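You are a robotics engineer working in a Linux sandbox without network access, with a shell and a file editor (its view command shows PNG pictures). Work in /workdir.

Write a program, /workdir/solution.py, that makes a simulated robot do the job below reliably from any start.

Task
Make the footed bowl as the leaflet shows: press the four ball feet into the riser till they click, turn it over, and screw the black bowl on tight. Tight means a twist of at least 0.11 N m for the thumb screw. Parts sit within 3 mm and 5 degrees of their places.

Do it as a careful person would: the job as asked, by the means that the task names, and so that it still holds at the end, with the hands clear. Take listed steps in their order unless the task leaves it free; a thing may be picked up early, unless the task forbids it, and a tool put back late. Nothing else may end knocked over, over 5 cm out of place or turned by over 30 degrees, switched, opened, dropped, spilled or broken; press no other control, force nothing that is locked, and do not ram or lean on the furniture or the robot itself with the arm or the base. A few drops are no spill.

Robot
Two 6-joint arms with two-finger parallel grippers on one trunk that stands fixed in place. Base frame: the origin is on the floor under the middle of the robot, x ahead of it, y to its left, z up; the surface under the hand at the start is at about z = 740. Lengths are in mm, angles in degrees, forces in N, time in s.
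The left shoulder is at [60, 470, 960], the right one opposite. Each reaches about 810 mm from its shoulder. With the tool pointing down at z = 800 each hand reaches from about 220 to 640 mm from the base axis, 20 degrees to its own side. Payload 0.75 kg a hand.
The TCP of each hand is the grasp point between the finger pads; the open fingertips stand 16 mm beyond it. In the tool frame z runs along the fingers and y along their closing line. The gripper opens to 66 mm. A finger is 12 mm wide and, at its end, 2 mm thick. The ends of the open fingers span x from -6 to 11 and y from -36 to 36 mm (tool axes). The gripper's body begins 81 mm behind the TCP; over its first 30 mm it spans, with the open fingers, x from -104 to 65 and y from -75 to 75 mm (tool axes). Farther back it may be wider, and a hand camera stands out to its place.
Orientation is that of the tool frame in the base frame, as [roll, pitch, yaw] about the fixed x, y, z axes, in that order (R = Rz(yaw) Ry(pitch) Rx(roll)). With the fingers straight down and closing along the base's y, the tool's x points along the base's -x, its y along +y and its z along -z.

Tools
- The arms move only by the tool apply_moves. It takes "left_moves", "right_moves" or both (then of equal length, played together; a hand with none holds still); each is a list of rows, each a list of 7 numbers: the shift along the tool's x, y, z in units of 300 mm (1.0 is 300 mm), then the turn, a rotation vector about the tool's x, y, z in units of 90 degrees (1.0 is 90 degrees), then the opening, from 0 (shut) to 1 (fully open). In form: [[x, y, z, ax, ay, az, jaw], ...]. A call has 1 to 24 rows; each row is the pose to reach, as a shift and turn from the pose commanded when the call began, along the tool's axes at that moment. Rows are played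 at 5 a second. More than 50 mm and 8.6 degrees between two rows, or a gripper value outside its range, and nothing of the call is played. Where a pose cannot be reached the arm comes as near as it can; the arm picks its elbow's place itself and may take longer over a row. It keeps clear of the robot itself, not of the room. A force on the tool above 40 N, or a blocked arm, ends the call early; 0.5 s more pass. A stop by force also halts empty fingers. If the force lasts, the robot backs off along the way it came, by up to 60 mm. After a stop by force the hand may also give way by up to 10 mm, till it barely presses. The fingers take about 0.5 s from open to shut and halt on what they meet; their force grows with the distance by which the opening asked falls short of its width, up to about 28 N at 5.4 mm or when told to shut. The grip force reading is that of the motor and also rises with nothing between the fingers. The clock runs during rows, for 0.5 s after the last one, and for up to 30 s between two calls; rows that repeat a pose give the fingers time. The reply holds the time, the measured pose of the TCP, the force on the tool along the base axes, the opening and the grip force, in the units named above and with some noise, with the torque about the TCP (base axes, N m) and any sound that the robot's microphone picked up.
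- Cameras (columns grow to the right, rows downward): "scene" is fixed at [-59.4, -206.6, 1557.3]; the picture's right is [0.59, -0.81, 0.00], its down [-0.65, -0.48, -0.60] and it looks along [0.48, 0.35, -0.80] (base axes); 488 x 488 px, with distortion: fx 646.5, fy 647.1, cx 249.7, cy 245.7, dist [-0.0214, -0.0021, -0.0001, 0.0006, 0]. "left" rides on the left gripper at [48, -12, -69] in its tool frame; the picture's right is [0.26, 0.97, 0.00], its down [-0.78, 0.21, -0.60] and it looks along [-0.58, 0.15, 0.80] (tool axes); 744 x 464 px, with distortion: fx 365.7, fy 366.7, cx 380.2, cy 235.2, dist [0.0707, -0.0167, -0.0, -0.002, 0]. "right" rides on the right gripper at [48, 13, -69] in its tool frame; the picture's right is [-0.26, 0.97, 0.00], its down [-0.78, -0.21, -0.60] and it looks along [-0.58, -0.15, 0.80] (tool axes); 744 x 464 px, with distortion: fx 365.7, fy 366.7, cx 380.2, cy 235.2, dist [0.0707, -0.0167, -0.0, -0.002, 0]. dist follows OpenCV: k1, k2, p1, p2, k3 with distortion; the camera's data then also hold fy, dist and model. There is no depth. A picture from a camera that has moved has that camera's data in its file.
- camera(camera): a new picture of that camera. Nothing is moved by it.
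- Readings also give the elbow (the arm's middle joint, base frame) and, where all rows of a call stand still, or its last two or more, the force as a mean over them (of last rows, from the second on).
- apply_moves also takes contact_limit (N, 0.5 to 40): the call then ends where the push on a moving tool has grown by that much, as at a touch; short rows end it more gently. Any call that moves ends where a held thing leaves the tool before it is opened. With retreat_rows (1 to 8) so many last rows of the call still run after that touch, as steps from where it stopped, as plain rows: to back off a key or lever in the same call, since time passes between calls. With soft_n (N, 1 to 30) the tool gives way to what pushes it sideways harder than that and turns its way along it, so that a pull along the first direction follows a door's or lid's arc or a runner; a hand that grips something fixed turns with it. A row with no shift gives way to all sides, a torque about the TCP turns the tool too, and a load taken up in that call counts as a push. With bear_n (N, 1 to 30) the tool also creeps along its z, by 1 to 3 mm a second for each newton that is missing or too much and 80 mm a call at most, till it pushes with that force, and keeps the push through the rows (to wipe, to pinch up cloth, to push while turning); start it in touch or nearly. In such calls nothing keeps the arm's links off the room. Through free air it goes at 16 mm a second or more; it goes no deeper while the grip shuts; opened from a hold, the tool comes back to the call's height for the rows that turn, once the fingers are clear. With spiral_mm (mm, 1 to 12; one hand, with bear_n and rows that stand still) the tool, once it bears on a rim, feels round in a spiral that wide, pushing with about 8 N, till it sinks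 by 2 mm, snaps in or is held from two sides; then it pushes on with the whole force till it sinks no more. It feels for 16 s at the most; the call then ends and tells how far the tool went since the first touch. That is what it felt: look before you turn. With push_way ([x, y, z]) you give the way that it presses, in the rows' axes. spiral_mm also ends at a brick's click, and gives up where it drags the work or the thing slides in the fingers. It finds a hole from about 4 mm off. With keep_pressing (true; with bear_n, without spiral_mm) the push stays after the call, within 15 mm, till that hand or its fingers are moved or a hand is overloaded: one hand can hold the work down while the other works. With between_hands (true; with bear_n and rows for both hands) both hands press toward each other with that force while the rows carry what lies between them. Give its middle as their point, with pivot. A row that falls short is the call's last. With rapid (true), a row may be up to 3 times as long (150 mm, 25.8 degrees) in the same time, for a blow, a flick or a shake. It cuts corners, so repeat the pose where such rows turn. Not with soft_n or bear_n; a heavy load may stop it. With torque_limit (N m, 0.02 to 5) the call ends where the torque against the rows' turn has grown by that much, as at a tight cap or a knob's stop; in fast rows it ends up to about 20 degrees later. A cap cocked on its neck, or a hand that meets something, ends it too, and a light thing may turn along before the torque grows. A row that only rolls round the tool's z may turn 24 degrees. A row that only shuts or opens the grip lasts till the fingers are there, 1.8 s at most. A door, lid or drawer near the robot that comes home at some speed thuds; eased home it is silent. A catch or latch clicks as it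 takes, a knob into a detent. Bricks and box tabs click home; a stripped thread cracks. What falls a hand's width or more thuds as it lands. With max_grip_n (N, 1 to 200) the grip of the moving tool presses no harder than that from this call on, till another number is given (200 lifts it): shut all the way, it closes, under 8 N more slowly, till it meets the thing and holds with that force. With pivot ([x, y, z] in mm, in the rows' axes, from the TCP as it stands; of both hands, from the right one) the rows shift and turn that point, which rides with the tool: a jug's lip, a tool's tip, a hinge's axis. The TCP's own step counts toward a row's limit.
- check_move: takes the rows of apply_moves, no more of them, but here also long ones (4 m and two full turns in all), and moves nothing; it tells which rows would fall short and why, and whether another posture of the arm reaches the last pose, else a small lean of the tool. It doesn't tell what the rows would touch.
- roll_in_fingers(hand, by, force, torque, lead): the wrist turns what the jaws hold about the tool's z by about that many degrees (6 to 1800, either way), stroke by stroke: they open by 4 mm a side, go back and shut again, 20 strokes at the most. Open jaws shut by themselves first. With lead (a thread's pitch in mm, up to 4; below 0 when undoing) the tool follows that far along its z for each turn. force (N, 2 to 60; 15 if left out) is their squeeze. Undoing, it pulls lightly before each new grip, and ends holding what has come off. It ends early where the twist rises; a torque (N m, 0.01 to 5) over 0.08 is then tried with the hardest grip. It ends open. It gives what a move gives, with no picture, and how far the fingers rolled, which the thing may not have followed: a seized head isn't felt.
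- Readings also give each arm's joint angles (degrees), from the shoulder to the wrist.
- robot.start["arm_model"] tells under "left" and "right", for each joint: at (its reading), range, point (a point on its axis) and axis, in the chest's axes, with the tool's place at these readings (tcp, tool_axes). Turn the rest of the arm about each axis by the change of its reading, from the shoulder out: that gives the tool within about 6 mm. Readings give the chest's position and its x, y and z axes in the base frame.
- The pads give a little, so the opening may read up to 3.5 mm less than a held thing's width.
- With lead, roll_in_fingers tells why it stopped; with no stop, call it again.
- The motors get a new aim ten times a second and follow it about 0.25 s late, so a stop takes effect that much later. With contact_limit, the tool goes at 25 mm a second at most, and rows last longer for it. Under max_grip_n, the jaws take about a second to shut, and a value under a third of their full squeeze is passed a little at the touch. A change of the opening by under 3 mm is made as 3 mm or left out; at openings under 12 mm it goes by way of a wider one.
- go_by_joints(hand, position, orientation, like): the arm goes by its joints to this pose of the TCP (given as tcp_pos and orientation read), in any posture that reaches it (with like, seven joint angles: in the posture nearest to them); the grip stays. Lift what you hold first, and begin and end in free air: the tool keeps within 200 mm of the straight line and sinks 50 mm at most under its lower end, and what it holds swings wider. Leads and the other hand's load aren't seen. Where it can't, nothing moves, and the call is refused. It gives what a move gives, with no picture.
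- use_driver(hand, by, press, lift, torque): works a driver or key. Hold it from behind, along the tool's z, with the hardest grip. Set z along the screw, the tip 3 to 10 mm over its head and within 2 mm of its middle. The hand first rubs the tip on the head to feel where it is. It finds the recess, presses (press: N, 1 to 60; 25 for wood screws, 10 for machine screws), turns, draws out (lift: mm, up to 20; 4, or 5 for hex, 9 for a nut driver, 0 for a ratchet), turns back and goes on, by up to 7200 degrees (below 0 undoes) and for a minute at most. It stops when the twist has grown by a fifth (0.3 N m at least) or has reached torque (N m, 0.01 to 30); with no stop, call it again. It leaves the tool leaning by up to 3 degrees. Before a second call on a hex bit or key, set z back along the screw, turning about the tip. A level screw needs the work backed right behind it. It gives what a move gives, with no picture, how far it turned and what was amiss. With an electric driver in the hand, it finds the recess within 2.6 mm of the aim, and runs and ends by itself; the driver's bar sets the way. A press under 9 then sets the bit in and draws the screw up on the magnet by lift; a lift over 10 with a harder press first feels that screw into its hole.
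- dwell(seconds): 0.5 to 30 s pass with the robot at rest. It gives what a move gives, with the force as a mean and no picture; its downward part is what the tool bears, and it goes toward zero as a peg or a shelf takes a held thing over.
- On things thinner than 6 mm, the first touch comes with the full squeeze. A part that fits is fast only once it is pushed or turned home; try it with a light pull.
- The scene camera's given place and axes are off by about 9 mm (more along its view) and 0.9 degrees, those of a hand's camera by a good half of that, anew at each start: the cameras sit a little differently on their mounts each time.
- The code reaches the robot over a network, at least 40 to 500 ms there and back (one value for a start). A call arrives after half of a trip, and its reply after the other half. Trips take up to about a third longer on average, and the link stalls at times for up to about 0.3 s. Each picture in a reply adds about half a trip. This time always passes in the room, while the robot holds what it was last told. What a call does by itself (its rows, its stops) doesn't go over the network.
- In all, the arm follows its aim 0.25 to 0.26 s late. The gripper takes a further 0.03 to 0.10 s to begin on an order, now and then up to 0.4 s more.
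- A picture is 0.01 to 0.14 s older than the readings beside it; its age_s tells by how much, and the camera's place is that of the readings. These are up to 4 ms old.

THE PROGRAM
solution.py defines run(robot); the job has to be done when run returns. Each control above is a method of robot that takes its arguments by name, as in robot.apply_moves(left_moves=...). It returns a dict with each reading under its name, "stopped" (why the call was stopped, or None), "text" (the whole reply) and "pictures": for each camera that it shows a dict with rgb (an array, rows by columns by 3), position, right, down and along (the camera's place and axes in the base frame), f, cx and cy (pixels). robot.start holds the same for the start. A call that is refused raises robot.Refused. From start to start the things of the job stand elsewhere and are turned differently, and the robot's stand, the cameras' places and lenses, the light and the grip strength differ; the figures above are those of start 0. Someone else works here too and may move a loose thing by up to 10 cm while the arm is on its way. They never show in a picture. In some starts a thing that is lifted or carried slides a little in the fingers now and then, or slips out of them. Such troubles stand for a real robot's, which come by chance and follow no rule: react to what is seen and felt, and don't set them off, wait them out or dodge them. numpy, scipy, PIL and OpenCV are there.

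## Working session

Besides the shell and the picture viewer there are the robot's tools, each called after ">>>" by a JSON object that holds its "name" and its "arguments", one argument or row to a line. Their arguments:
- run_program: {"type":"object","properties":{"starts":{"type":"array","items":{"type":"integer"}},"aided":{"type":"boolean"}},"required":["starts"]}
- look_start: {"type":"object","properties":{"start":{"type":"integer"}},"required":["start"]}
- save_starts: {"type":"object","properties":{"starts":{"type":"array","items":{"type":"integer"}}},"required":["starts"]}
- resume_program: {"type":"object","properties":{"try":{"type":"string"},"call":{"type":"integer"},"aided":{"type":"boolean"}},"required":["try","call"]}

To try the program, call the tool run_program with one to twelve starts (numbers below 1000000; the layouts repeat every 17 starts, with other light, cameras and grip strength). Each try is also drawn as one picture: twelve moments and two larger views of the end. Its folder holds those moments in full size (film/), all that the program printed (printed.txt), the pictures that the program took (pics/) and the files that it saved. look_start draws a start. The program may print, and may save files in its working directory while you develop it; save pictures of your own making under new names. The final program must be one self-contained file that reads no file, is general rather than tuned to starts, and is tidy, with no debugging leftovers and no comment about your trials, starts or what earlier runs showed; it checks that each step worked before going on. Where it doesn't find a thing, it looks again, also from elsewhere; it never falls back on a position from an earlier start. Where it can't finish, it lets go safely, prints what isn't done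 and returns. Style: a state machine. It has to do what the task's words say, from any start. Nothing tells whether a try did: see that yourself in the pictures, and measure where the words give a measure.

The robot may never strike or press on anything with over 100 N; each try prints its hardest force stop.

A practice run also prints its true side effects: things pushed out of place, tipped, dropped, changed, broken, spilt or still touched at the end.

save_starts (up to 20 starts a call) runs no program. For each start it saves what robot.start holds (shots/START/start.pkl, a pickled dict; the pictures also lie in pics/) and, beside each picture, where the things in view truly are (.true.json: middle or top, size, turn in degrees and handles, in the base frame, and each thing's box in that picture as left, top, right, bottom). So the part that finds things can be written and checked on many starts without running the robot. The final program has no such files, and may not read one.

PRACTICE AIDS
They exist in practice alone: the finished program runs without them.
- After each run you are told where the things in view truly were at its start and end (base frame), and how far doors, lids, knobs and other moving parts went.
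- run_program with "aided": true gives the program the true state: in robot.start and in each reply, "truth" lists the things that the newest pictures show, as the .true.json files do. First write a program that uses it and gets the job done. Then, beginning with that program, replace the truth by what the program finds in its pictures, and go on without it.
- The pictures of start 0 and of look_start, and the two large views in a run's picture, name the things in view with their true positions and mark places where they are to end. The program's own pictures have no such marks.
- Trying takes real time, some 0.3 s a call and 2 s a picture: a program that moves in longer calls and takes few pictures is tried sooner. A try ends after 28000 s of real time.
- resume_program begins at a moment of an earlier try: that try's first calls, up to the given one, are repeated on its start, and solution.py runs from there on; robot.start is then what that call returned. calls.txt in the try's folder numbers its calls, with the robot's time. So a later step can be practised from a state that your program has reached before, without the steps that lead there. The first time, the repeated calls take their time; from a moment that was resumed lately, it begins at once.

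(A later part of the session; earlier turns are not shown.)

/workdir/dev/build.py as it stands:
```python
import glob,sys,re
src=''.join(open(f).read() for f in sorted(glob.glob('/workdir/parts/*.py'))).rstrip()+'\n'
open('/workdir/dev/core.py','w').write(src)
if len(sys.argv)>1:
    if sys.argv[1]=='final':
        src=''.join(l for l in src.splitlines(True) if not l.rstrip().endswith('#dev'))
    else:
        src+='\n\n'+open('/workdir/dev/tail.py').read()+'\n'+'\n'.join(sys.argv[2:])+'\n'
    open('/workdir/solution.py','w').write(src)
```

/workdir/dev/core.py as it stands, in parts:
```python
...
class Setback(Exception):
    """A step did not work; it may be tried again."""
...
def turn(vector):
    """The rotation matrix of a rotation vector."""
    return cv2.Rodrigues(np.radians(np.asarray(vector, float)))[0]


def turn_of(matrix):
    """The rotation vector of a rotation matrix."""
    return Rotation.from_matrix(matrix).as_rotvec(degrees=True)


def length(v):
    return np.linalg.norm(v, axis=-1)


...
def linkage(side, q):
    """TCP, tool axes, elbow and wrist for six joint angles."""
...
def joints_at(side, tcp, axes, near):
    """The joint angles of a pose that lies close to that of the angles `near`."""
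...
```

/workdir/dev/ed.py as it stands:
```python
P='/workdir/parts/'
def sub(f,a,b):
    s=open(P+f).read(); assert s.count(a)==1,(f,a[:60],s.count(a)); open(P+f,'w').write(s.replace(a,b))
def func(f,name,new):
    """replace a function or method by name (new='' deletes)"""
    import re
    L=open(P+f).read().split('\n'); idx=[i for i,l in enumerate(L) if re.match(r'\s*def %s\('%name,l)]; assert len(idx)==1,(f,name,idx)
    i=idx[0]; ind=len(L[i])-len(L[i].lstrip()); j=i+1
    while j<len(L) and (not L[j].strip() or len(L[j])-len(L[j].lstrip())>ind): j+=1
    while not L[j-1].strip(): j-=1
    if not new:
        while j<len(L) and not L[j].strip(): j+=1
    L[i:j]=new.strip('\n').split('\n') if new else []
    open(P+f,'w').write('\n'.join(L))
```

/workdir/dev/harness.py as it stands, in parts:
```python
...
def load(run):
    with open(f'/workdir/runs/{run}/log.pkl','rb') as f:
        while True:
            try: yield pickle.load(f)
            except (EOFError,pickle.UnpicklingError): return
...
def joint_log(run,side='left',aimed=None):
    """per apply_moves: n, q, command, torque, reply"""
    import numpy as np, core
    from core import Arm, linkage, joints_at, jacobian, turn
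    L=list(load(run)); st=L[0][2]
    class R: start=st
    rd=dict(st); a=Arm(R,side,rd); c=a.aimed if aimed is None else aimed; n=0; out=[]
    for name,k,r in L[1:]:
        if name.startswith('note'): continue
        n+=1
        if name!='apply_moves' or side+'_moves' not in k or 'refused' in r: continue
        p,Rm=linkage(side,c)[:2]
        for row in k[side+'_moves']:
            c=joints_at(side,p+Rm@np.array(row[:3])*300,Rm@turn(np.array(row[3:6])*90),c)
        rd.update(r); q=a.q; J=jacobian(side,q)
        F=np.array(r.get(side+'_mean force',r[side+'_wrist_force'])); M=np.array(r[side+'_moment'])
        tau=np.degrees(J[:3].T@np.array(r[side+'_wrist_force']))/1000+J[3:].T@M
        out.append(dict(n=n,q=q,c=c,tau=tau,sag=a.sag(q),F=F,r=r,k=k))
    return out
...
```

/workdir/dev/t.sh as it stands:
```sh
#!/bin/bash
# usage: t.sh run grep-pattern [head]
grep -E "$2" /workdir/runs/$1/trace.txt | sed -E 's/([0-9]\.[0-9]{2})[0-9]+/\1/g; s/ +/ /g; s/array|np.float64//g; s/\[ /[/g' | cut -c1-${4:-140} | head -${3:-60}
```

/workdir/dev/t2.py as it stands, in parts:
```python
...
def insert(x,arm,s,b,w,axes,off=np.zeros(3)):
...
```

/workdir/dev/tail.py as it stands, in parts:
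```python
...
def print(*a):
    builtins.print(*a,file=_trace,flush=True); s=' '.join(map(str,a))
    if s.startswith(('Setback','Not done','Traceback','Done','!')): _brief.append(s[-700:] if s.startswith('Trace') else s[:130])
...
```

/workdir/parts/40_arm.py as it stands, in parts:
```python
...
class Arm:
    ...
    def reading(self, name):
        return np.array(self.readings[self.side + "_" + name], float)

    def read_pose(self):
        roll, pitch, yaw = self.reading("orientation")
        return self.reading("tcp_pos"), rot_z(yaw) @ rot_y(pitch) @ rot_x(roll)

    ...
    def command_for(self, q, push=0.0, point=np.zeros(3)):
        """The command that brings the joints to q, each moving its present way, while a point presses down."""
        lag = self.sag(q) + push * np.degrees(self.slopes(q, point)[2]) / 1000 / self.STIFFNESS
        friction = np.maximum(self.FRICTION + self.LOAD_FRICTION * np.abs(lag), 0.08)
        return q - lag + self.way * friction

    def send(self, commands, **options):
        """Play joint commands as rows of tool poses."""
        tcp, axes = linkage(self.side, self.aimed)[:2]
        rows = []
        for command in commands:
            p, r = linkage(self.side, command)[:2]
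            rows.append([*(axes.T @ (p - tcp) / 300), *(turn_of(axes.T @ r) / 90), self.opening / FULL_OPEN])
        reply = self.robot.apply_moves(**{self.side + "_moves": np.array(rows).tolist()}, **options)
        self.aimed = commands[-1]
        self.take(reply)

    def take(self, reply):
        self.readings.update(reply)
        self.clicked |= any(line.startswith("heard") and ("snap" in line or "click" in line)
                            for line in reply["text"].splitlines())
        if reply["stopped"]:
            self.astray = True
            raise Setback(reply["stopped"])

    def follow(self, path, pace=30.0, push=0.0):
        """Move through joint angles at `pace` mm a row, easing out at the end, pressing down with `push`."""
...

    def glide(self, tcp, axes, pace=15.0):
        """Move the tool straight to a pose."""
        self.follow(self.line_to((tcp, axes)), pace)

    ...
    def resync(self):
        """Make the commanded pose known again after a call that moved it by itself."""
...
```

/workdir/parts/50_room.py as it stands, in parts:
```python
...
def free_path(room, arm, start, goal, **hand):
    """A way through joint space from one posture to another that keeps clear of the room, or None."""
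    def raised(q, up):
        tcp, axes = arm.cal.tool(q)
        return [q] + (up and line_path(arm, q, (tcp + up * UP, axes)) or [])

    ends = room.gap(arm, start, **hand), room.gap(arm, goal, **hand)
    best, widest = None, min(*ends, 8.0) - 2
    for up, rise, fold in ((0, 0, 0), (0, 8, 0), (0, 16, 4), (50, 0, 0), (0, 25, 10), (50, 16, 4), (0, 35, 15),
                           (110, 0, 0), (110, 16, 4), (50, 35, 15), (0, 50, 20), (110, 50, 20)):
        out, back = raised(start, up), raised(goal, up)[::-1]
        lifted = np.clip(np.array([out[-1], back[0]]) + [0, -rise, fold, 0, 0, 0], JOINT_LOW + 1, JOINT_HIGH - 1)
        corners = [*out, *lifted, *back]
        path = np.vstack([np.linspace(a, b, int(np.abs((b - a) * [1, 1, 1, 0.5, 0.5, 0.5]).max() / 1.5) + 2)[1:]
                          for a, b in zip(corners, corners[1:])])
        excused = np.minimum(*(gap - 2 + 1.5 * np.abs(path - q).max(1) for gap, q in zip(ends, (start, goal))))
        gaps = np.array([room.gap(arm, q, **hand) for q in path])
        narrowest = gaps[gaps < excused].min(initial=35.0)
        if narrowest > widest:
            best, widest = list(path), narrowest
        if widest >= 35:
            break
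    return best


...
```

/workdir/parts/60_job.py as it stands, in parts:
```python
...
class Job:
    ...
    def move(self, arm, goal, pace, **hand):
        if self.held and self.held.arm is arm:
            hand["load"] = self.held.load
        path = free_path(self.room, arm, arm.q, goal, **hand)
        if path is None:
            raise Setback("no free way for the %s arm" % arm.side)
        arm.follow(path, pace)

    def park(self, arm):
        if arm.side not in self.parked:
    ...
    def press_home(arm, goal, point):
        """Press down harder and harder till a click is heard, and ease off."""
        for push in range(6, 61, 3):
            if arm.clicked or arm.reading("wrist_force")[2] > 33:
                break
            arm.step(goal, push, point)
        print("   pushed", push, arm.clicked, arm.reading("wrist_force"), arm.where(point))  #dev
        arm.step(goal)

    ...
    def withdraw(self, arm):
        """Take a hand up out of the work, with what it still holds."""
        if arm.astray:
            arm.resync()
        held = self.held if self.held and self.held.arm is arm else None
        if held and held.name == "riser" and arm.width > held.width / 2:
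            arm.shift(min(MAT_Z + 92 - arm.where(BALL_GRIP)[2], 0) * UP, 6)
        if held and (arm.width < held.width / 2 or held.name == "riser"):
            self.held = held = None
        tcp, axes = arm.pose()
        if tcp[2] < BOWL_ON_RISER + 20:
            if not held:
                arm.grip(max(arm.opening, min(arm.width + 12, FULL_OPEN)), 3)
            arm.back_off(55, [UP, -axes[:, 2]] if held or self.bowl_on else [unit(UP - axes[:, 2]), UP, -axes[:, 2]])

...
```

```bash
cd /workdir; python3 dev/build.py; cat > tmp/r1.py <<'E'
import sys; sys.path.insert(0,'/workdir/dev')
from harness import *
import numpy as np, core
np.set_printoptions(precision=1,suppress=True,linewidth=200)
run,side,a,b=sys.argv[1],sys.argv[2],int(sys.argv[3]),int(sys.argv[4])
for e in joint_log(run,side):
    if a<=e['n']<=b:
        p=core.linkage(side,e['q'])[0]; pc=core.linkage(side,e['c'])[0]
        extra=[l for l in e['r']['text'].splitlines() if not l.startswith(('left_','right_','time','chest'))]
        print(e['n'],len(e['k'][side+'_moves']),'%.1f'%e['r']['time'],'q',e['q'],'c-q',e['c']-e['q']+e['sag'],'p',p,'dp',pc-p,'F',np.array(e['r'][side+'_wrist_force']),'w',e['r'][side+'_width'],extra if len(sys.argv)>5 else '')
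E
python3 tmp/r1.py 034_start19 left 100 132 | cut -c1-230; python3 - <<'E'
import sys; sys.path.insert(0,'/workdir/dev')
from harness import *
n=0
for name,k,r in list(load('034_start19'))[1:]:
    if name.startswith('note'): continue
    n+=1
    if n in (121,122,123,124): print(n,k,'\n',r['text'],'\n')
E
```

```text
100 2 207.7 q [ 36.1  46.1  79.3  49.6  31.  -98.1] c-q [-0.   1.1  0.1 -0.7  0.7  0.1] p [501.2  51.2 797.9] dp [ 0.5 -1.2  5.8] F [ 1.5 -0.4  5.9] w 22.6 
101 2 208.8 q [ 36.   46.1  79.1  49.5  31.6 -98.1] c-q [-0.6  1.2 -0.1 -1.   0.3  0.3] p [500.7  52.  797.8] dp [6.6 3.6 5.5] F [-0.3  0.1  5.4] w 22.6 
102 2 209.9 q [ 35.8  46.8  78.8  48.6  31.8 -97.7] c-q [-0.6  0.6  0.3  0.3 -0.3 -0.9] p [501.1  54.  792.1] dp [ 8.5  2.  11.8] F [-2.7  0.5  3.2] w 22.6 
103 2 211.0 q [ 35.8  47.   79.2  50.7  30.7 -98.9] c-q [ 0.2  1.   1.   0.4 -0.1 -0.9] p [502.5  53.5 790. ] dp [-1.9 -1.2  3.5] F [0.2 1.8 9.2] w 22.6 
104 2 212.2 q [ 35.7  47.   79.4  51.8  30.6 -99.7] c-q [ 0.3  1.2  0.7 -0.1  0.3 -0.5] p [502.6  53.6 790.1] dp [-3.6 -2.   1.6] F [0.9 1.9 7.5] w 22.6 
105 2 213.4 q [ 35.6  46.9  79.6  51.9  30.8 -99. ] c-q [ 0.3  0.6  0.9 -0.3  0.4 -0.4] p [501.7  54.1 789.9] dp [-3.6 -2.8  7.2] F [ 4.1 -1.7  5.2] w 22.6 
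106 2 214.5 q [ 35.6  46.9  79.6  52.2  30.8 -99.2] c-q [ 0.4  1.2  1.1 -0.8  0.5 -0.1] p [501.6  54.2 789.8] dp [-6.5 -0.6 -1.1] F [ 5.3 -3.2  7. ] w 22.6 
107 2 215.6 q [ 35.6  46.9  79.7  52.3  30.7 -99.2] c-q [ 0.3  1.7  1.3 -1.1  0.7 -0.1] p [501.5  54.3 789.6] dp [-9.2  1.5 -7.8] F [ 3.5 -2.7 10.7] w 22.6 
108 2 216.7 q [ 35.7  46.8  79.8  51.6  30.7 -98.7] c-q [ 0.3  2.1  1.5 -0.6  0.7 -0.6] p [500.8  54.8 789.7] dp [-10.9   2.8 -13. ] F [ 2.7 -2.3 12. ] w 22.6 
109 2 218.1 q [ 35.6  46.7  80.2  52.5  30.5 -99.7] c-q [ 0.3  2.4  1.5 -1.6  1.   0.3] p [500.7  55.1 789.7] dp [-13.    4.2 -16.9] F [ 4.7 -3.7 14.3] w 22.6 
110 2 219.2 q [ 35.7  46.6  80.3  52.1  30.4 -99.3] c-q [ 0.3  2.7  1.7 -1.4  1.1 -0. ] p [500.3  55.7 789.4] dp [-14.7   5.3 -20.4] F [ 4.5 -2.  16.4] w 22.6 
111 2 220.3 q [ 35.7  46.6  80.3  52.2  30.4 -99.3] c-q [ 0.3  2.8  2.  -1.7  1.1 -0. ] p [500.3  55.7 789.4] dp [-16.9   7.  -24.1] F [ 7.6 -5.7 16.9] w 22.6 
112 2 221.4 q [ 35.7  46.6  80.3  52.2  30.4 -99.3] c-q [ 0.3  3.   2.3 -1.9  1.2 -0. ] p [500.3  55.7 789.3] dp [-19.1   8.7 -27.8] F [ 6.9 -4.7 18.8] w 22.6 
113 2 222.6 q [ 35.7  46.6  80.3  52.   30.4 -99.1] c-q [ 0.3  3.2  2.6 -1.8  1.2 -0.2] p [500.3  55.8 789.3] dp [-21.4  10.3 -31.5] F [ 8.  -5.3 19.1] w 22.6 
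114 2 223.7 q [ 35.7  46.6  80.3  52.   30.5 -99. ] c-q [ 0.3  3.4  2.9 -1.9  1.2 -0.2] p [500.1  55.9 789.3] dp [-23.4  12.  -35.2] F [ 8.4 -7.  21.5] w 22.6 
115 2 224.8 q [ 35.7  46.5  80.6  52.   30.2 -99.1] c-q [ 0.3  3.7  2.9 -2.2  1.6 -0.2] p [499.8  56.2 789.3] dp [-25.4  13.5 -38.8] F [10.5 -8.3 22.1] w 22.6 
116 2 225.9 q [ 35.7  46.5  80.5  51.8  30.3 -99.1] c-q [ 0.3  3.9  3.3 -2.1  1.5 -0.2] p [499.6  56.2 789.2] dp [-27.5  15.2 -42.3] F [10.2 -7.8 24.7] w 22.6 
117 2 227.1 q [ 35.7  46.5  80.5  51.8  30.3 -99.1] c-q [ 0.3  4.1  3.6 -2.3  1.5 -0.1] p [499.6  56.3 789.2] dp [-29.8  17.  -45.9] F [10.7 -8.6 27.2] w 22.6 
118 2 228.2 q [ 35.7  46.4  80.6  51.9  30.2 -99.1] c-q [ 0.2  4.3  3.8 -2.6  1.7 -0.2] p [499.4  56.4 789.1] dp [-32.   18.7 -49.4] F [ 13.9 -11.3  28.4] w 22.6 
119 2 229.3 q [ 35.7  46.3  80.9  52.   30.2 -99.2] c-q [ 0.3  4.7  3.8 -2.8  1.7 -0.1] p [498.7  57.2 789.4] dp [-33.6  19.7 -53.2] F [ 13.  -11.4  28.5] w 22.6 
120 2 230.4 q [ 35.7  46.2  80.9  51.4  30.5 -98.6] c-q [ 0.3  4.9  4.1 -2.4  1.4 -0.6] p [497.7  57.9 789.3] dp [-35.   20.9 -56.6] F [12.  -9.6 30.2] w 22.6 
121 2 231.5 q [ 35.7  46.1  81.1  51.6  30.6 -99.2] c-q [ 0.3  5.1  4.3 -2.8  1.4 -0.1] p [497.2  58.3 789.1] dp [-36.9  22.4 -59.9] F [11.1 -9.4 32.3] w 22.6 
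122 2 232.7 q [ 35.7  46.1  81.1  51.6  30.6 -99.1] c-q [ 0.3  5.3  4.6 -3.   1.5 -0.2] p [497.   58.3 788.9] dp [-39.1  24.3 -63.1] F [ 14.7 -10.4  33.5] w 22.6 
123 4 234.7 q [ 35.5  41.7  77.5  54.7  29.1 -99.8] c-q [ 0.4  4.7  2.5 -2.8  2.1  0.4] p [527.4  38.7 864.1] dp [-24.2   8.8 -51. ] F [ 0.2  0.3 -3.3] w 22.6 
124 3 236.0 q [  35.5   41.4   77.4   55.5   29.  -100. ] c-q [ 0.5  5.   2.7 -3.6  2.2  0.6] p [528.9  37.5 869.5] dp [-25.7  10.  -56.4] F [ 2.7 -0.7 -1.5] w 34.3 
125 9 238.5 q [  32.8   27.3   84.3   62.9   27.6 -106.4] c-q [ 0.2  5.5  1.5 -6.1  2.9  3.4] p [535.2  65.8 984.2] dp [-14.6   3.9 -59.6] F [ 4.5 -2.7 -1.1] w 34.3 
126 23 243.9 q [  42.8   33.1   57.8   -7.7   69.4 -138.3] c-q [ 1.2  7.   1.8  0.5  2.  -2.7] p [503.4  93.2 987.5] dp [-17.6  -1.9 -65.4] F [-3.8  3.7 -1.3] w 65.9 
128 21 249.6 q [ 31.9  -2.9 101.1 -10.7  80.2 -52. ] c-q [ 0.6  7.3 -2.  -2.   4.7 -2.8] p [ 374.2  317.1 1023.8] dp [  3.    3.2 -23.8] F [ 2.3 -1.7  0.7] w 65.9 
130 8 252.5 q [ 52.2  -1.5  99.4 -10.5  84.  -32.4] c-q [-0.7  7.1 -1.4  1.3  4.4 -4.9] p [ 298.6  221.4 1023.7] dp [ -1.3   2.  -26.9] F [-1.1  2.7 -0.8] w 65.9 
132 12 256.2 q [ 13.3  -4.7 104.8  -2.3  83.6 -27.9] c-q [ 2.1  8.3 -3.5 -5.   5.6 -0.1] p [ 370.6  404.8 1011.8] dp [  6.    4.3 -18.7] F [ 0.8 -0.2  1.3] w 65.9 
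121 {'left_moves': [[0.005244312254684365, -0.004824148309649123, 0.0029256413145596367, 0.002362281372652806, 0.0019048988629279864, -0.0002956900537283827, 0.0], [0.01048450761387877, -0.009663372863763748, 0.005820877027827816, 0.004727185488509956, 0.003807029533636008, -0.0005908765661321439, 0.0]]} 
 time: 231.5
left_tcp_pos: [497.2, 58.3, 789.1]
left_orientation: [164.4, 36.7, 80.4]
left_wrist_force: [11.1, -9.4, 32.3]
left_moment: [-0.2, -0.19, 0.04]
left_width: 22.6
left_grip_force: 32.6
left_joint angles: [35.7, 46.2, 0.0, 81.0, 51.4, 30.6, -99.0]
left_elbow: [269.1, 320.0, 1124.9]
right_tcp_pos: [376.4, -471.3, 1041.4]
right_orientation: [-179.4, 0.1, 179.5]
right_wrist_force: [0.6, -0.4, 0.6]
right_moment: [0.02, 0.0, -0.03]
right_width: 65.9
right_grip_force: 0.2
right_joint angles: [0.1, -8.0, 0.0, 102.6, -0.6, 85.3, 0.6]
right_elbow: [77.0, -469.9, 1265.1]
left joints allow a turn about the tool's z of: [70.0, -270.0]
chest position: [-0.4, -0.2, 959.9]
chest axes: [[1.0, 0.0, 0.0003], [0.0, 1.0, 0.0003], [-0.0003, -0.0003, 1.0]] 

122 {'left_moves': [[0.005223137808958432, -0.004827808330599043, 0.0029320161933706333, 0.0023675223009676466, 0.0018993632638323254, -0.00029466051874919136, 0.0], [0.010442152631690252, -0.009670689457972292, 0.0058336450905136904, 0.004737658733134215, 0.0037959536613806225, -0.0005888088132876792, 0.0]]} 
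 time: 232.7
left_tcp_pos: [497.0, 58.3, 788.9]
left_orientation: [164.5, 36.7, 80.5]
left_wrist_force: [14.7, -10.4, 33.5]
left_moment: [-0.13, 0.24, -0.1]
left_width: 22.6
left_grip_force: 33.1
left_joint angles: [35.7, 46.1, 0.0, 81.1, 51.5, 30.5, -99.0]
left_elbow: [269.1, 320.0, 1124.9]
right_tcp_pos: [376.4, -471.3, 1041.4]
right_orientation: [-179.4, 0.1, 179.5]
right_wrist_force: [0.7, -0.1, 0.2]
right_moment: [0.0, 0.03, 0.02]
right_width: 65.9
right_grip_force: 0.0
right_joint angles: [0.1, -8.0, 0.0, 102.6, -0.6, 85.3, 0.6]
right_elbow: [77.0, -469.9, 1265.1]
left joints allow a turn about the tool's z of: [70.0, -270.0]
chest position: [-0.4, -0.2, 959.9]
chest axes: [[1.0, 0.0, 0.0003], [0.0, 1.0, 0.0003], [-0.0003, -0.0003, 1.0]]
heard: snap 

123 {'left_moves': [[-0.05827627298328776, 0.05018836626040212, -0.0390109889308689, -0.02556998467132748, -0.020387015792482026, 0.004516084368624277, 0.0], [-0.11679474771263557, 0.09822544014531225, -0.08156141218070377, -0.050861864353852454, -0.04106595482124322, 0.009096425000896765, 0.0], [-0.17542007503952653, 0.14396843024701889, -0.12758507708549216, -0.07587109679781237, -0.06203244938460306, 0.013747091492501948, 0.0], [-0.23401576038621608, 0.1872797993513548, -0.17700662615391194, -0.10059305797019416, -0.08328216646528482, 0.01847421967561204, 0.0]]} 
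 time: 234.7
left_tcp_pos: [527.4, 38.7, 864.1]
left_orientation: [154.4, 41.9, 76.4]
left_wrist_force: [0.2, 0.3, -3.3]
left_moment: [-0.01, 0.02, -0.03]
left_width: 22.6
left_grip_force: 32.8
left_joint angles: [35.5, 41.7, 0.0, 77.4, 54.5, 29.2, -99.6]
left_elbow: [259.1, 328.1, 1144.1]
right_tcp_pos: [376.4, -471.3, 1041.4]
right_orientation: [-179.4, 0.1, 179.5]
right_wrist_force: [0.7, 1.2, -1.2]
right_moment: [0.01, -0.01, 0.03]
right_width: 65.9
right_grip_force: 0.1
right_joint angles: [0.1, -8.0, 0.0, 102.6, -0.6, 85.3, 0.6]
right_elbow: [77.0, -469.9, 1265.1]
left joints allow a turn about the tool's z of: [70.0, -270.0]
chest position: [-0.1, -0.0, 959.9]
chest axes: [[1.0, 0.0, 0.0], [0.0, 1.0, 0.0], [0.0, 0.0, 1.0]] 

124 {'left_moves': [[0.0, 0.0, 0.0, 0.0, 0.0, 0.0, 0.5151515151515151], [0.0, 0.0, 0.0, 0.0, 0.0, 0.0, 0.5151515151515151], [0.0, 0.0, 0.0, 0.0, 0.0, 0.0, 0.5151515151515151]]} 
 time: 236.0
left_tcp_pos: [528.9, 37.5, 869.5]
left_orientation: [153.9, 42.6, 76.4]
left_wrist_force: [2.7, -0.7, -1.5]
left_mean force: [1.39, -1.03, -1.74]
left_moment: [0.0, 0.02, -0.01]
left_width: 34.3
left_grip_force: 0.2
left_joint angles: [35.5, 41.4, 0.0, 77.4, 55.4, 28.9, -100.0]
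left_elbow: [258.0, 329.0, 1146.2]
right_tcp_pos: [376.4, -471.3, 1041.4]
right_orientation: [-179.4, 0.1, 179.5]
right_wrist_force: [-0.1, 0.4, 0.2]
right_mean force: [0.12, 0.18, -0.3]
right_moment: [-0.01, 0.0, 0.03]
right_width: 65.9
right_grip_force: 0.1
right_joint angles: [0.1, -8.0, 0.0, 102.6, -0.6, 85.3, 0.6]
right_elbow: [77.0, -469.9, 1265.1]
left joints allow a turn about the tool's z of: [70.0, -270.0]
chest position: [-0.1, -0.0, 959.9]
chest axes: [[1.0, 0.0, 0.0], [0.0, 1.0, 0.0], [0.0, 0.0, 1.0]]
heard: thud 
```

```bash
cd /workdir; cat > tmp/r2.py <<'E'
import sys,glob,os; sys.path.insert(0,'/workdir/dev')
from harness import *
import numpy as np, core
np.set_printoptions(precision=1,suppress=True,linewidth=200)
for run in sorted(glob.glob('runs/03[34]_*')):
    run=os.path.basename(run); L=joint_log(run,'left'); out=[]
    for i,e in enumerate(L[:-1]):
        if 'snap' in e['r']['text']:
            p,R=core.linkage('left',e['q'])[:2]; pc,Rc=core.linkage('left',e['c'])[:2]
            out.append('%d:%.0fmm %.1f° q%.1f F%.0f'%(e['n'],core.length(pc-p),core.length(core.turn_of(Rc@R.T)),np.abs(e['c']-e['q']).max(),e['r']['left_wrist_force'][2]))
    print(run,out)
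E
python3 tmp/r2.py; grep -h pushed runs/03[34]_*/trace.txt | cut -c1-60 | awk '{printf "%s %s; ",$2,$3}'
```

```text
15 True; 30 True; 18 True; 60 False; 24 True; 15 True; 60 False; 27 True; 21 True; 27 True; 21 True; 24 True; 30 True; 60 True; 18 True; 30 True; 6 True; 18 True; 24 True; 21 True; 24 True; 18 True; 33 True; 42 True; 6 True; 18 True; 54 False; 24 True; 18 True; 21 True; 15 True; 42 False; 24 True; 39 False; 12 True; 21 True; 18 True; 24 True; 24 True; Traceback (most recent call last):
  File "/workdir/tmp/r2.py", line 6, in <module>
    run=os.path.basename(run); L=joint_log(run,'left'); out=[]
                                 ~~~~~~~~~^^^^^^^^^^^^
  File "/workdir/dev/harness.py", line 58, in joint_log
    L=list(load(run)); st=L[0][2]
  File "/workdir/dev/harness.py", line 21, in load
    with open(f'/workdir/runs/{run}/log.pkl','rb') as f:
         ~~~~^^^^^^^^^^^^^^^^^^^^^^^^^^^^^^^^^^^^^
FileNotFoundError: [Errno 2] No such file or directory: '/workdir/runs/033_start12/log.pkl'
```

```bash
cd /workdir; sed -i 's/03\[34\]_/034_/' tmp/r2.py; python3 tmp/r2.py; grep -E "pushed|socket " runs/034_*/trace.txt | grep -B1 -E "pushed ([3-6][0-9])" | sed 's/runs.034_//; s/trace.txt//; s/  */ /g' | cut -c1-130
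```

```text
034_start15 ['129:2mm 0.9° q0.8 F11', '175:22mm 3.2° q1.4 F17', '220:9mm 1.3° q1.4 F13']
034_start16 ['389:10mm 1.6° q0.9 F18', '564:8mm 0.9° q0.5 F8', '683:4mm 0.6° q0.5 F21', '839:11mm 1.5° q1.1 F11']
034_start18 ['105:17mm 2.2° q1.0 F13', '167:8mm 1.3° q1.2 F18', '335:39mm 4.1° q3.5 F14', '490:39mm 5.0° q3.4 F13']
034_start19 ['122:78mm 9.4° q4.2 F34']
034_start21 ['126:11mm 1.0° q0.8 F15', '265:30mm 2.4° q2.8 F14']
034_start24 ['76:5mm 0.9° q0.4 F8', '136:6mm 1.4° q1.2 F15', '461:9mm 1.3° q0.9 F13', '554:13mm 2.2° q1.0 F10']
034_start25 ['82:12mm 1.5° q1.3 F14', '325:8mm 1.1° q0.5 F12', '400:18mm 2.3° q1.8 F20', '797:251mm 111.5° q301.2 F17']
034_start27 ['94:5mm 1.2° q0.5 F10', '156:10mm 1.6° q0.9 F12', '252:19mm 2.9° q1.2 F19', '315:9mm 1.6° q0.9 F13']
034_start31 ['106:12mm 1.8° q0.8 F14', '145:2mm 0.4° q0.3 F8', '285:16mm 2.3° q1.2 F19', '498:2mm 0.4° q1.2 F10']
034_start39 ['84:8mm 1.4° q0.6 F11', '147:6mm 0.9° q0.7 F14', '217:8mm 1.5° q1.5 F20', '285:16mm 3.1° q1.6 F13']
start15/: socket [456.5 141.2 767. ] gap 13.6 cost 0.2
start15/: pushed 30 True [ 2.2 -4.4 17. ] [456.9 140.1 777.5]
--
start16/: socket [415.9 28.2 767. ] gap 34.6 cost 0.5
start16/: pushed 60 False [ 9.5 -13.9 33.1] [415. 31.5 776.2]
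--
start16/: socket [414. 82.8 767. ] gap 27.1 cost 0.2
start16/: pushed 60 False [ 1.7 -3.5 32. ] [414.1 85.2 776.2]
--
start18/: socket [421.8 244. 767. ] gap 20.2 cost 0.3
start18/: pushed 30 True [ 2.2 -4.9 12.9] [420.5 244.6 777.2]
start19/: socket [496.9 46.5 767. ] gap 34.7 cost 0.3
start19/: pushed 60 True [ 14.7 -10.4 33.5] [491.9 50.5 777.6]
--
start21/: socket [478.6 220.4 767. ] gap 8.6 cost 0.3
start21/: pushed 30 True [ 1.4 -1.4 13.7] [478.2 220.6 778.2]
--
start25/: socket [405. 89.3 767. ] gap 9.4 cost 0.4
start25/: pushed 33 True [ 0.6 -3.3 19.7] [405.7 88.4 777.9]
--
start25/: socket [409.4 148.1 767. ] gap 8.3 cost 0.2
start25/: pushed 42 True [ 1.5 -4.6 16.9] [411.1 153.5 776.7]
--
start27/: socket [342.5 121.1 767. ] gap 20.4 cost 0.2
start27/: pushed 54 False [ 1.5 2.2 34.5] [343. 120.5 775.7]
--
start31/: socket [384.2 244.7 767. ] gap 9.7 cost 0.2
start31/: pushed 42 False [ 2. -1.5 34.8] [388. 243.5 777.2]
--
start31/: socket [386.6 297.8 767. ] gap 10.4 cost 0.3
start31/: pushed 39 False [ 9.6 -1.5 34.7] [381.6 296.8 780.8]
```

```bash
cd /workdir; for s in 16 27 31; do echo == $s; grep -B9 -A7 -E "pushed [0-9]+ False" runs/034_start$s/trace.txt | sed -E 's/([0-9]\.[0-9]{2})[0-9]+/\1/g; s/ +/ /g; s/array|np.float64//g; s/\[ /[/g' | cut -c1-120; done
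```

```text
== 16
 hole [415.9 28.2 767. ]
 in hand [4.2 0.3 8.7] [5.4 -0.1 6.1] alpha 38.3 side -0.3 score 1.7
 not in [1.3 -0.8 0.6]
 hole [416.5 26.8 767. ]
 in hand [4.2 0.3 8.6] [5.4 -0.2 6.1] alpha 38.6 side -0.4 score 1.7
 not in [1.2 -1.4 -1. ]
 hole [417.1 27.6 767. ]
 in hand [4.4 0.3 8.7] [5.8 -0.2 5.5] alpha 39.4 side -1.8 score 1.7
 in after 4 [0.6 -1.7 -9.7]
 pushed 60 False [9.5 -13.9 33.1] [415. 31.5 776.2]
-- CHECK_RISER #374 t626
riser [389.7 58.5 767. ] 43.5 [False False False True] True []
-- PRESS_FEET #376 t630
 pushed 24 True [0. 0. 18.] [415.6 28.3 778.4]
-- CHECK_RISER #391 t650
riser [389.9 58.2 767. ] 43.5 [False False False True] True []
-- TAKE_FOOT #393 t652
--
 raised 0.1
foot [332.1 148.3 761.1] tilt 83 heading 61 left fit lean 40 gap 4.5 cost 0.6
 held at [5.1 0.3 8.3] 22.9
 in hand [5. 0.2 8.3] [5.3 0.1 7.7] alpha 40.3 side 0.4 score 2.1
-- FIT_FOOT #627 t1051
 socket [414. 82.8 767. ] gap 27.1 cost 0.2
 hole [414. 82.8 767. ]
 in hand [4.8 0.2 8.2] [5.7 -0.1 6.4] alpha 39.2 side 0.8 score 1.6
 in after 3 [1.6 0.8 -8.7]
 pushed 60 False [1.7 -3.5 32. ] [414.1 85.2 776.2]
-- CHECK_RISER #667 t1102
riser [386.8 54.7 767. ] 44.5 [True False True True] True []
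-- PRESS_FEET #669 t1107
 pushed 27 True [-1.4 1.9 21.1] [415.7 81.8 778.4]
-- CHECK_RISER #685 t1129
riser [387. 54.6 767. ] 44.0 [True False True True] True []
-- TAKE_FOOT #687 t1130
== 27
 raised 0.9
foot [252.7 -13.6 761.1] tilt 68 heading -150 left fit lean 26 gap 8.0 cost -0.1
 held at [4.1 -0. 8.3] 23.0
 in hand [4.1 -0.1 8.2] [5.3 -0.4 5.9] alpha 37.7 side 0.1 score 2.0
-- FIT_FOOT #202 t398
 socket [342.5 121.1 767. ] gap 20.4 cost 0.2
 hole [342.5 121.1 767. ]
 in hand [4.3 -0.1 8.4] [4.6 -0.2 7.9] alpha 39.6 side -0.0 score 1.4
 in after 4 [0.5 0. -9.8]
 pushed 54 False [1.5 2.2 34.5] [343. 120.5 775.7]
-- CHECK_RISER #239 t446
riser [369.8 146.7 767. ] 47.0 [True False True True] True []
-- PRESS_FEET #241 t450
 pushed 24 True [4.9 -3.2 18.6] [344. 119.3 777.2]
-- CHECK_RISER #254 t468
riser [369.4 146.9 767. ] 46.5 [True False True True] True []
-- TAKE_FOOT #256 t470
== 31
 hole [383.6 244.2 767. ]
 in hand [5. 0.2 8.8] [5.6 0.1 7.8] alpha 34.4 side 0.3 score 1.8
 not in [1.9 -2.5 -2.5]
 hole [384.8 244.5 767. ]
 in hand [3.5 0.1 8. ] [4.4 -0. 6.6] alpha 30.7 side -5.3 score 1.4
 not in [-0. -1. -0.9]
 hole [384.9 244.6 767. ]
 in hand [3.5 0.2 8. ] [4.2 0.1 6.9] alpha 31.0 side -6.5 score 1.7
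 in after 0 [-0.9 0.6 -10.8]
 pushed 42 False [2. -1.5 34.8] [388. 243.5 777.2]
-- CHECK_RISER #272 t416
riser [414.6 271.7 767. ] 46.0 [True False True True] True []
-- PRESS_FEET #274 t420
 pushed 24 True [2.2 -2.1 18.9] [387.5 245.9 777.2]
-- CHECK_RISER #287 t435
riser [414.5 271.8 767. ] 46.0 [True False True True] True []
-- TAKE_FOOT #289 t437
--
 hole [385.6 297.9 767. ]
 in hand [1.7 0.4 9.6] [3.9 0. 6. ] alpha 43.8 side 4.5 score 0.8
 not in [2.5 -1.9 -2. ]
 hole [385.4 298. 767. ]
 in hand [0.2 0.4 8.6] [0.2 0.4 8.5] alpha 44.0 side 9.7 score 0.9
 not in [3.3 0.2 -1.5]
 hole [385. 298.1 767. ]
 in hand [-0.4 0.1 8.3] [-1.6 0.3 10.1] alpha 43.6 side 11.2 score 0.8
 in after 4 [-0.7 -2.6 -7. ]
 pushed 39 False [9.6 -1.5 34.7] [381.6 296.8 780.8]
-- CHECK_RISER #462 t683
riser [403.9 272.2 767. ] 49.0 [True False True True] True [([379.2, 291. , 779.1])]
-- TAKE_FOOT #465 t691
 raised -0.3
foot [379.2 290.1 779.1] tilt 85 heading -178 left fit lean 40 gap 3.5 cost 1.0
 held at [3.8 0.3 8.4] 22.6
 in hand [3.9 0.3 8.4] [5.2 0.1 6.2] alpha 25.7 side 4.8 score 1.6
```

```bash
cd /workdir; python3 - <<'E'
import sys; sys.path.insert(0,'/workdir/dev')
from ed import sub
sub('/workdir/dev/harness.py',"""        if name!='apply_moves' or side""","""        if name=='go_by_joints' and k['hand']==side and 'refused' not in r: c=np.delete(np.array(k['like']),2)
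        if name!='apply_moves' or side""") if False else None
s=open('/workdir/dev/harness.py').read()
s=s.replace("""        if name!='apply_moves' or side""","""        if name=='go_by_joints' and k['hand']==side and 'refused' not in r: c=np.delete(np.array(k['like']),2)
        if name!='apply_moves' or side""")
s=s.replace("""        for row in k[side+'_moves']:
            c=joints_at(side,p+Rm@np.array(row[:3])*300,Rm@turn(np.array(row[3:6])*90),c)""","""        cs=[c]
        for row in k[side+'_moves']:
            c=joints_at(side,p+Rm@np.array(row[:3])*300,Rm@turn(np.array(row[3:6])*90),c); cs.append(c)""")
s=s.replace("out.append(dict(n=n,","out.append(dict(cs=np.array(cs),n=n,")
open('/workdir/dev/harness.py','w').write(s)
E
cat > tmp/r3.py <<'E'
import sys,glob,os; sys.path.insert(0,'/workdir/dev')
from harness import *
import numpy as np, core
np.set_printoptions(precision=0,suppress=True,linewidth=200)
for run in sorted(glob.glob('runs/034_*')):
    run=os.path.basename(run)
    for side in ('left','right'):
        L=joint_log(run,side); last=None; out=[]
        for e in L:
            q=e['q']
            if last is not None and (np.sign(q[4])!=np.sign(last[4]) or 'out of reach' in e['r']['text']): out.append('#%d %s>%s%s'%(e['n'],last[3:],q[3:],' OUT' if 'out of reach' in e['r']['text'] else ''))
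            last=q
        if out: print(run[4:],side,len(out),'; '.join(out[:5]).replace('.',''))
E
python3 tmp/r3.py | sed 's/  */ /g' | cut -c1-260
```

```text
start15 left 11 #100 [ -3 64 -100]>[-109 -32 -109]; #112 [-118 -36 -101]>[-23 26 -99]; #139 [ 8 66 -55]>[-104 -4 -55]; #179 [-58 -28 42]>[ -2 52 119]; #290 [-0 85 1]>[ 4 81 43] OUT
start15 right 2 #282 [ 22 33 -35]>[ 157 -28 -135]; #288 [ 152 -24 -129]>[ 130 -1 -112] OUT
start16 left 6 #118 [ -3 68 -81]>[-103 -24 -98]; #130 [-94 -18 -15]>[-41 28 62]; #291 [ -3 63 -145]>[-116 -43 -123]; #302 [-135 -61 -116]>[-45 2 -97]; #771 [ -3 62 -80]>[-106 -26 -99]
start18 left 4 #54 [ -2 62 133]>[ 97 -32 137]; #109 [ 91 -33 -55]>[ 14 38 -119]; #358 [ 33 25 130]>[-49 -10 79]; #494 [-74 -24 31]>[-11 46 97]
start21 left 2 #52 [ 22 46 141]>[-89 -4 137]; #55 [-154 -31 136]>[-50 27 141]
start24 left 6 #62 [-15 78 -23]>[-76 -26 45]; #81 [-80 -24 48]>[-14 35 108]; #507 [ 24 35 127]>[ 18 -15 10]; #514 [ 16 -29 -7]>[-16 48 -83]; #531 [-1 77 -4]>[ 16 -32 -11]
start25 left 8 #117 [ 2 61 77]>[ 99 -16 95]; #253 [131 -57 -91]>[47 55 47]; #292 [ 2 63 -157]>[-110 -40 -126]; #329 [-89 -28 60]>[-16 36 119]; #363 [ 2 61 -106]>[-121 -34 -99]
start25 right 2 #349 [ 38 48 -74]>[ 143 -30 -114]; #356 [ 140 -29 -110]>[-0 85 0]
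start27 left 4 #137 [-45 56 -79]>[ 33 -0 -53]; #160 [ 79 -27 -44]>[ 15 32 -108]; #296 [38 60 78]>[-46 -15 39]; #319 [-63 -26 33]>[ -3 46 105]
start31 left 4 #86 [42 55 45]>[ 71 -25 -49]; #110 [ 62 -25 -40]>[ -10 51 -109]; #355 [23 75 37]>[118 -30 -72]; #463 [ 76 -33 -16]>[ 5 39 -79]
start31 right 2 #306 [-39 82 -76]>[-105 -9 -88]; #312 [-117 -36 -103]>[-65 18 -57]
start39 left 4 #63 [77 39 33]>[109 -17 -70]; #88 [ 87 -24 -54]>[ 14 34 -124]; #264 [31 70 57]>[20 -3 15]; #289 [ 5 -53 0]>[ -10 51 -103]
```

```bash
cd /workdir; cat > tmp/r4.py <<'E'
import sys,glob,os; sys.path.insert(0,'/workdir/dev')
from harness import *
import numpy as np, core,re
np.set_printoptions(precision=0,suppress=True,linewidth=200)
from collections import defaultdict
D=defaultdict(list)
for run in sorted(glob.glob('runs/034_*')):
    run=os.path.basename(run)
    if run[-2:] in ('15','19'): continue
    st=[(int(m[2]),m[1]) for m in re.finditer(r'-- (\w+) #(\d+)',open('runs/%s/trace.txt'%run).read())]
    for side in ('left','right'):
        for e in joint_log(run,side):
            if len(e['cs'])>1 and np.abs(e['cs'][-1]-e['cs'][-2]).max()<0.02:
                p,R=core.linkage(side,e['q'])[:2]; pc,Rc=core.linkage(side,e['c']+e['sag'])[:2]; p0,R0=core.linkage(side,e['c'])[:2]
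                s=[n for k,n in st if k<e['n']][-1]
                D[s,len(e['cs'])>8].append((core.length(p-pc),core.length(core.turn_of(R@Rc.T)),core.length(p-p0),core.length(core.turn_of(R@R0.T))))
for k,v in sorted(D.items()): v=np.array(v); print(k,len(v),'p95',np.percentile(v,95,axis=0),'max',v.max(0))
E
python3 tmp/r4.py | sed 's/  */ /g' | cut -c1-200
```

```text
('CHECK_BOWL', False) 17 p95 [ 6. 1. 19. 3.] max [ 6. 1. 19. 3.]
('CHECK_BOWL', True) 22 p95 [ 9. 1. 13. 2.] max [ 9. 1. 18. 2.]
('CHECK_RISER', False) 13 p95 [10. 2. 21. 3.] max [11. 2. 21. 3.]
('CHECK_RISER', True) 71 p95 [ 9. 1. 25. 3.] max [11. 2. 28. 3.]
('CHECK_TOP', True) 7 p95 [ 8. 1. 20. 3.] max [ 9. 1. 23. 3.]
('FINISH', False) 12 p95 [ 8. 1. 22. 3.] max [ 9. 1. 22. 3.]
('FINISH', True) 11 p95 [10. 1. 23. 3.] max [11. 2. 25. 3.]
('FIT_FOOT', False) 294 p95 [11. 1. 28. 3.] max [15. 2. 30. 3.]
('FIT_FOOT', True) 66 p95 [ 9. 1. 15. 2.] max [11. 1. 18. 2.]
('LAY_DOWN', False) 63 p95 [14. 2. 30. 3.] max [18. 2. 33. 4.]
('LAY_DOWN', True) 56 p95 [10. 1. 17. 2.] max [16. 2. 26. 2.]
('PRESS_FEET', False) 16 p95 [13. 1. 28. 3.] max [13. 1. 30. 3.]
('RECOVER', False) 47 p95 [12. 2. 33. 3.] max [15. 2. 37. 4.]
('RECOVER', True) 11 p95 [ 8. 1. 17. 3.] max [10. 1. 18. 3.]
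('SET_BOWL', False) 43 p95 [10. 1. 24. 3.] max [11. 2. 26. 3.]
('SET_BOWL', True) 38 p95 [10. 1. 20. 3.] max [12. 2. 22. 3.]
('SET_SCREW', False) 28 p95 [11. 1. 32. 3.] max [11. 1. 34. 4.]
('SET_SCREW', True) 16 p95 [15. 1. 36. 3.] max [16. 1. 40. 4.]
('SURVEY', False) 132 p95 [ 9. 1. 23. 3.] max [14. 1. 28. 3.]
('SURVEY', True) 440 p95 [ 7. 1. 19. 2.] max [11. 1. 30. 3.]
('TAKE_BOWL', False) 35 p95 [12. 1. 14. 2.] max [12. 1. 18. 3.]
('TAKE_BOWL', True) 28 p95 [10. 1. 23. 3.] max [11. 1. 24. 3.]
('TAKE_FOOT', False) 371 p95 [13. 1. 29. 3.] max [16. 2. 40. 4.]
('TAKE_FOOT', True) 173 p95 [10. 1. 20. 2.] max [15. 1. 26. 3.]
('TAKE_SCREW', False) 36 p95 [14. 2. 36. 4.] max [16. 2. 37. 4.]
('TAKE_SCREW', True) 48 p95 [14. 1. 35. 4.] max [15. 2. 37. 4.]
('TIGHTEN', False) 580 p95 [25. 3. 18. 2.] max [33. 4. 23. 3.]
('TIGHTEN', True) 21 p95 [11. 2. 23. 3.] max [12. 2. 24. 3.]
('TURN_OVER', False) 30 p95 [13. 1. 16. 2.] max [14. 1. 25. 3.]
('TURN_OVER', True) 40 p95 [15. 2. 19. 2.] max [21. 2. 21. 3.]
```

```bash
cd /workdir; python3 - <<'E'
import sys; sys.path.insert(0,'/workdir/dev')
from ed import sub, func
A='/workdir/parts/40_arm.py'; J='/workdir/parts/60_job.py'
sub(A,'''    def send(self, commands, **options):''','''    def lead(self):
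        """How far the commanded TCP lies beyond the measured one."""
        return length(linkage(self.side, self.aimed)[0] - self.reading("tcp_pos"))

    def send(self, commands):''')
sub(A,'''np.array(rows).tolist()}, **options)''','''np.array(rows).tolist()})''')
sub(A,'''        if reply["stopped"]:
            self.astray = True
            raise Setback(reply["stopped"])
''','''        if reply["stopped"] or "out of reach" in reply["text"]:
            self.astray = True
            raise Setback(reply["stopped"] or "the %s arm fell short" % self.side)
''')
sub(A,'''    def glide(self, tcp, axes, pace=15.0):''','''    def journey(self, path, pace):
        """Follow a way through free air and see that the hand arrives; rows cannot lead through a straight wrist."""
        if path[0, 4] * path[-1, 4] < 0:
            first, last = np.flatnonzero(np.abs(path[:, 4]) < 15)[[0, -1]]
            self.follow(path[:first + 1], pace)
            with suppress(self.robot.Refused):
                self.go_by_joints(path[last])
            path = path[last:]
        self.follow(path, pace)
        (tcp, axes), (wanted_tcp, wanted_axes) = self.read_pose(), linkage(self.side, path[-1])[:2]
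        if length(tcp - wanted_tcp) > 28 or length(turn_of(axes @ wanted_axes.T)) > 5:
            self.astray = True
            raise Setback("the %s hand did not arrive" % self.side)

    def glide(self, tcp, axes, pace=15.0):''')
func(A,'resync','''    def go_by_joints(self, q):
        """Go to a posture by the joints; this also makes the commanded pose known again."""
        self.way = np.zeros(6)
        command = self.command_for(q)
        tcp, axes = linkage(self.side, command)[:2]
        orientation = Rotation.from_matrix(axes).as_euler("xyz", degrees=True)
        self.take(self.robot.go_by_joints(hand=self.side, position=tcp.tolist(), orientation=orientation.tolist(),
                                          like=np.insert(command, 2, 0).tolist()))
        self.aimed, self.goal, self.astray = command, q, False
''')
sub(J,'''        arm.follow(path, pace)

    def park''','''        arm.journey(path, pace)

    def park''')
sub(J,'''            arm.resync()''','''            arm.go_by_joints(arm.q)''')
sub(J,'''            if arm.clicked or arm.reading("wrist_force")[2] > 33:''','''            if arm.clicked or arm.reading("wrist_force")[2] > 33 or arm.lead() > 56:''')
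sub('/workdir/parts/50_room.py','best, widest = list(path), narrowest','best, widest = path, narrowest')
E
grep -n "free_path\|resync" parts/*.py; grep -E "^-- " runs/034_start15/trace.txt | sed -n 1,22p | tr '\n' ' '; echo; for s in 21 39 24; do echo == $s; dev/t.sh 034_start$s '   screw|Setback|gold|raised|head ' 22 150; done
```

```text
parts/40_arm.py:284:    def resync(self):
parts/50_room.py:165:def free_path(room, arm, start, goal, **hand):
parts/60_job.py:105:        path = free_path(self.room, arm, arm.q, goal, **hand)
parts/60_job.py:1030:            arm.resync()
-- SURVEY #0 t0 -- CHECK_RISER #70 t167 -- TAKE_FOOT #72 t171 -- LAY_DOWN #87 t201 -- TAKE_FOOT #93 t215 -- FIT_FOOT #111 t249 -- CHECK_RISER #132 t281 -- TAKE_FOOT #134 t286 -- FIT_FOOT #150 t313 -- CHECK_RISER #178 t352 -- TAKE_FOOT #181 t360 -- FIT_FOOT #197 t388 -- CHECK_RISER #223 t422 -- TAKE_FOOT #225 t428 -- RECOVER #231 t445 -- SURVEY #231 t445 -- CHECK_RISER #261 t510 -- TAKE_FOOT #264 t519 -- LAY_DOWN #281 t552 -- TAKE_FOOT #287 t568 -- RECOVER #293 t577 -- SURVEY #293 t577 
== 21
gold [532.5 206. 761.1] [496. 5.2 780. ] [546.6 24.7 761.1] [542.6 117.6 761.1] [474.6 -92.6 752.1]
 screw None ((0.60), True)
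 screw None ((0.33), True)
 screw None ((0.39), True)
 screw None ((0.38), True)
 screw None ((0.43), True)
 raised -0.1
 raised 0.8
 raised 0.1
Setback in lay_down: stopped in row 5 (left hand): the held thing left the tool; the commanded pose is now the measured one
gold [387.2 188.3 761.1] [473.2 -91.4 752.1] [494.8 4.5 780. ] [546.2 25.3 761.1]
 screw None ((0.60), True)
 screw None ((0.31), True)
 screw None ((0.39), True)
 screw (([475.6, -87.3, 721. ]), ([0.1, 0.1, -1. ])) ((0.72), True)
 raised 0.0
 raised 0.6
 raised 17.5
Setback in take_foot: a golden thing is no foot
gold [473.9 -92. 752.1] [496.2 7.9 780. ]
 raised 17.1
Setback in take_foot: a golden thing is no foot
== 39
gold [353.6 135.9 761.1] [419.4 46.6 780. ] [410.3 -136.7 752.1] [299. 390. 761.1] [295.1 -156.4 752.1]
 screw (([419.6, 43.4, 783.7]), ([-0.1, -0. , 1. ])) ((0.69), True)
 raised -0.4
 raised -0.2
 raised 0.2
 raised -1.9
 raised 0.5
 raised -1.2
 raised 0.5
 screw None ((0.58), True)
Setback in take_screw: the screw was not seen
gold [419.3 44.4 780. ]
 screw None ((0.55), True)
Setback in take_screw: the screw was not seen
gold [424.5 33.9 761.1]
 screw (([420.6, 44.2, 770.1]), ([0. , 0.2, -1. ])) ((0.76), True)
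 screw None ((0.57), True)
Setback in take_screw: the screw was not seen
gold [416.9 46. 780. ]
 screw None ((0.55), True)
Setback in take_screw: the screw was not seen
gold [421.9 38. 761.1]
== 24
gold [450.6 191.1 761.1] [399.4 -17.5 780. ] [261. 235.4 761.1] [221.4 -51. 761.1] [382. -96.3 761.1]
 screw (([399.7, -17.7, 784.2]), ([-0.1, 0.1, 1. ])) ((0.7), True)
 raised 0.5
 raised 0.0
 raised 0.5
 raised 0.4
 raised 0.2
Setback in fit_foot: the foot did not find its hole
gold [396.1 85.5 761.1] [399.1 -19.1 780. ] [387.3 -106.7 752.1]
 raised 0.9
 raised 0.5
 raised 0.3
 raised -0.3
 raised 0.5
 raised 1.0
 screw None ((0.53), True)
Setback in take_screw: the screw was not seen
gold [397.9 -13.5 780. ]
 screw (([399.9, -17.5, 785.8]), ([-0. , 0.1, 1. ])) ((0.81), True)
 screw (([399.5, -18.2, 785.9]), ([-0., -0., 1.])) ((0.75), True)
 head [400.3 -19.2 785. ] ((0.76), True)
 head [399.8 -18. 786.7] ((0.89), True)Traceback (most recent call last):
  File "<stdin>", line 4, in <module>
  File "/workdir/dev/ed.py", line 3, in sub
    s=open(P+f).read(); assert s.count(a)==1,(f,a[:60],s.count(a)); open(P+f,'w').write(s.replace(a,b))
      ~~~~^^^^^
FileNotFoundError: [Errno 2] No such file or directory: '/workdir/parts//workdir/parts/40_arm.py'
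```

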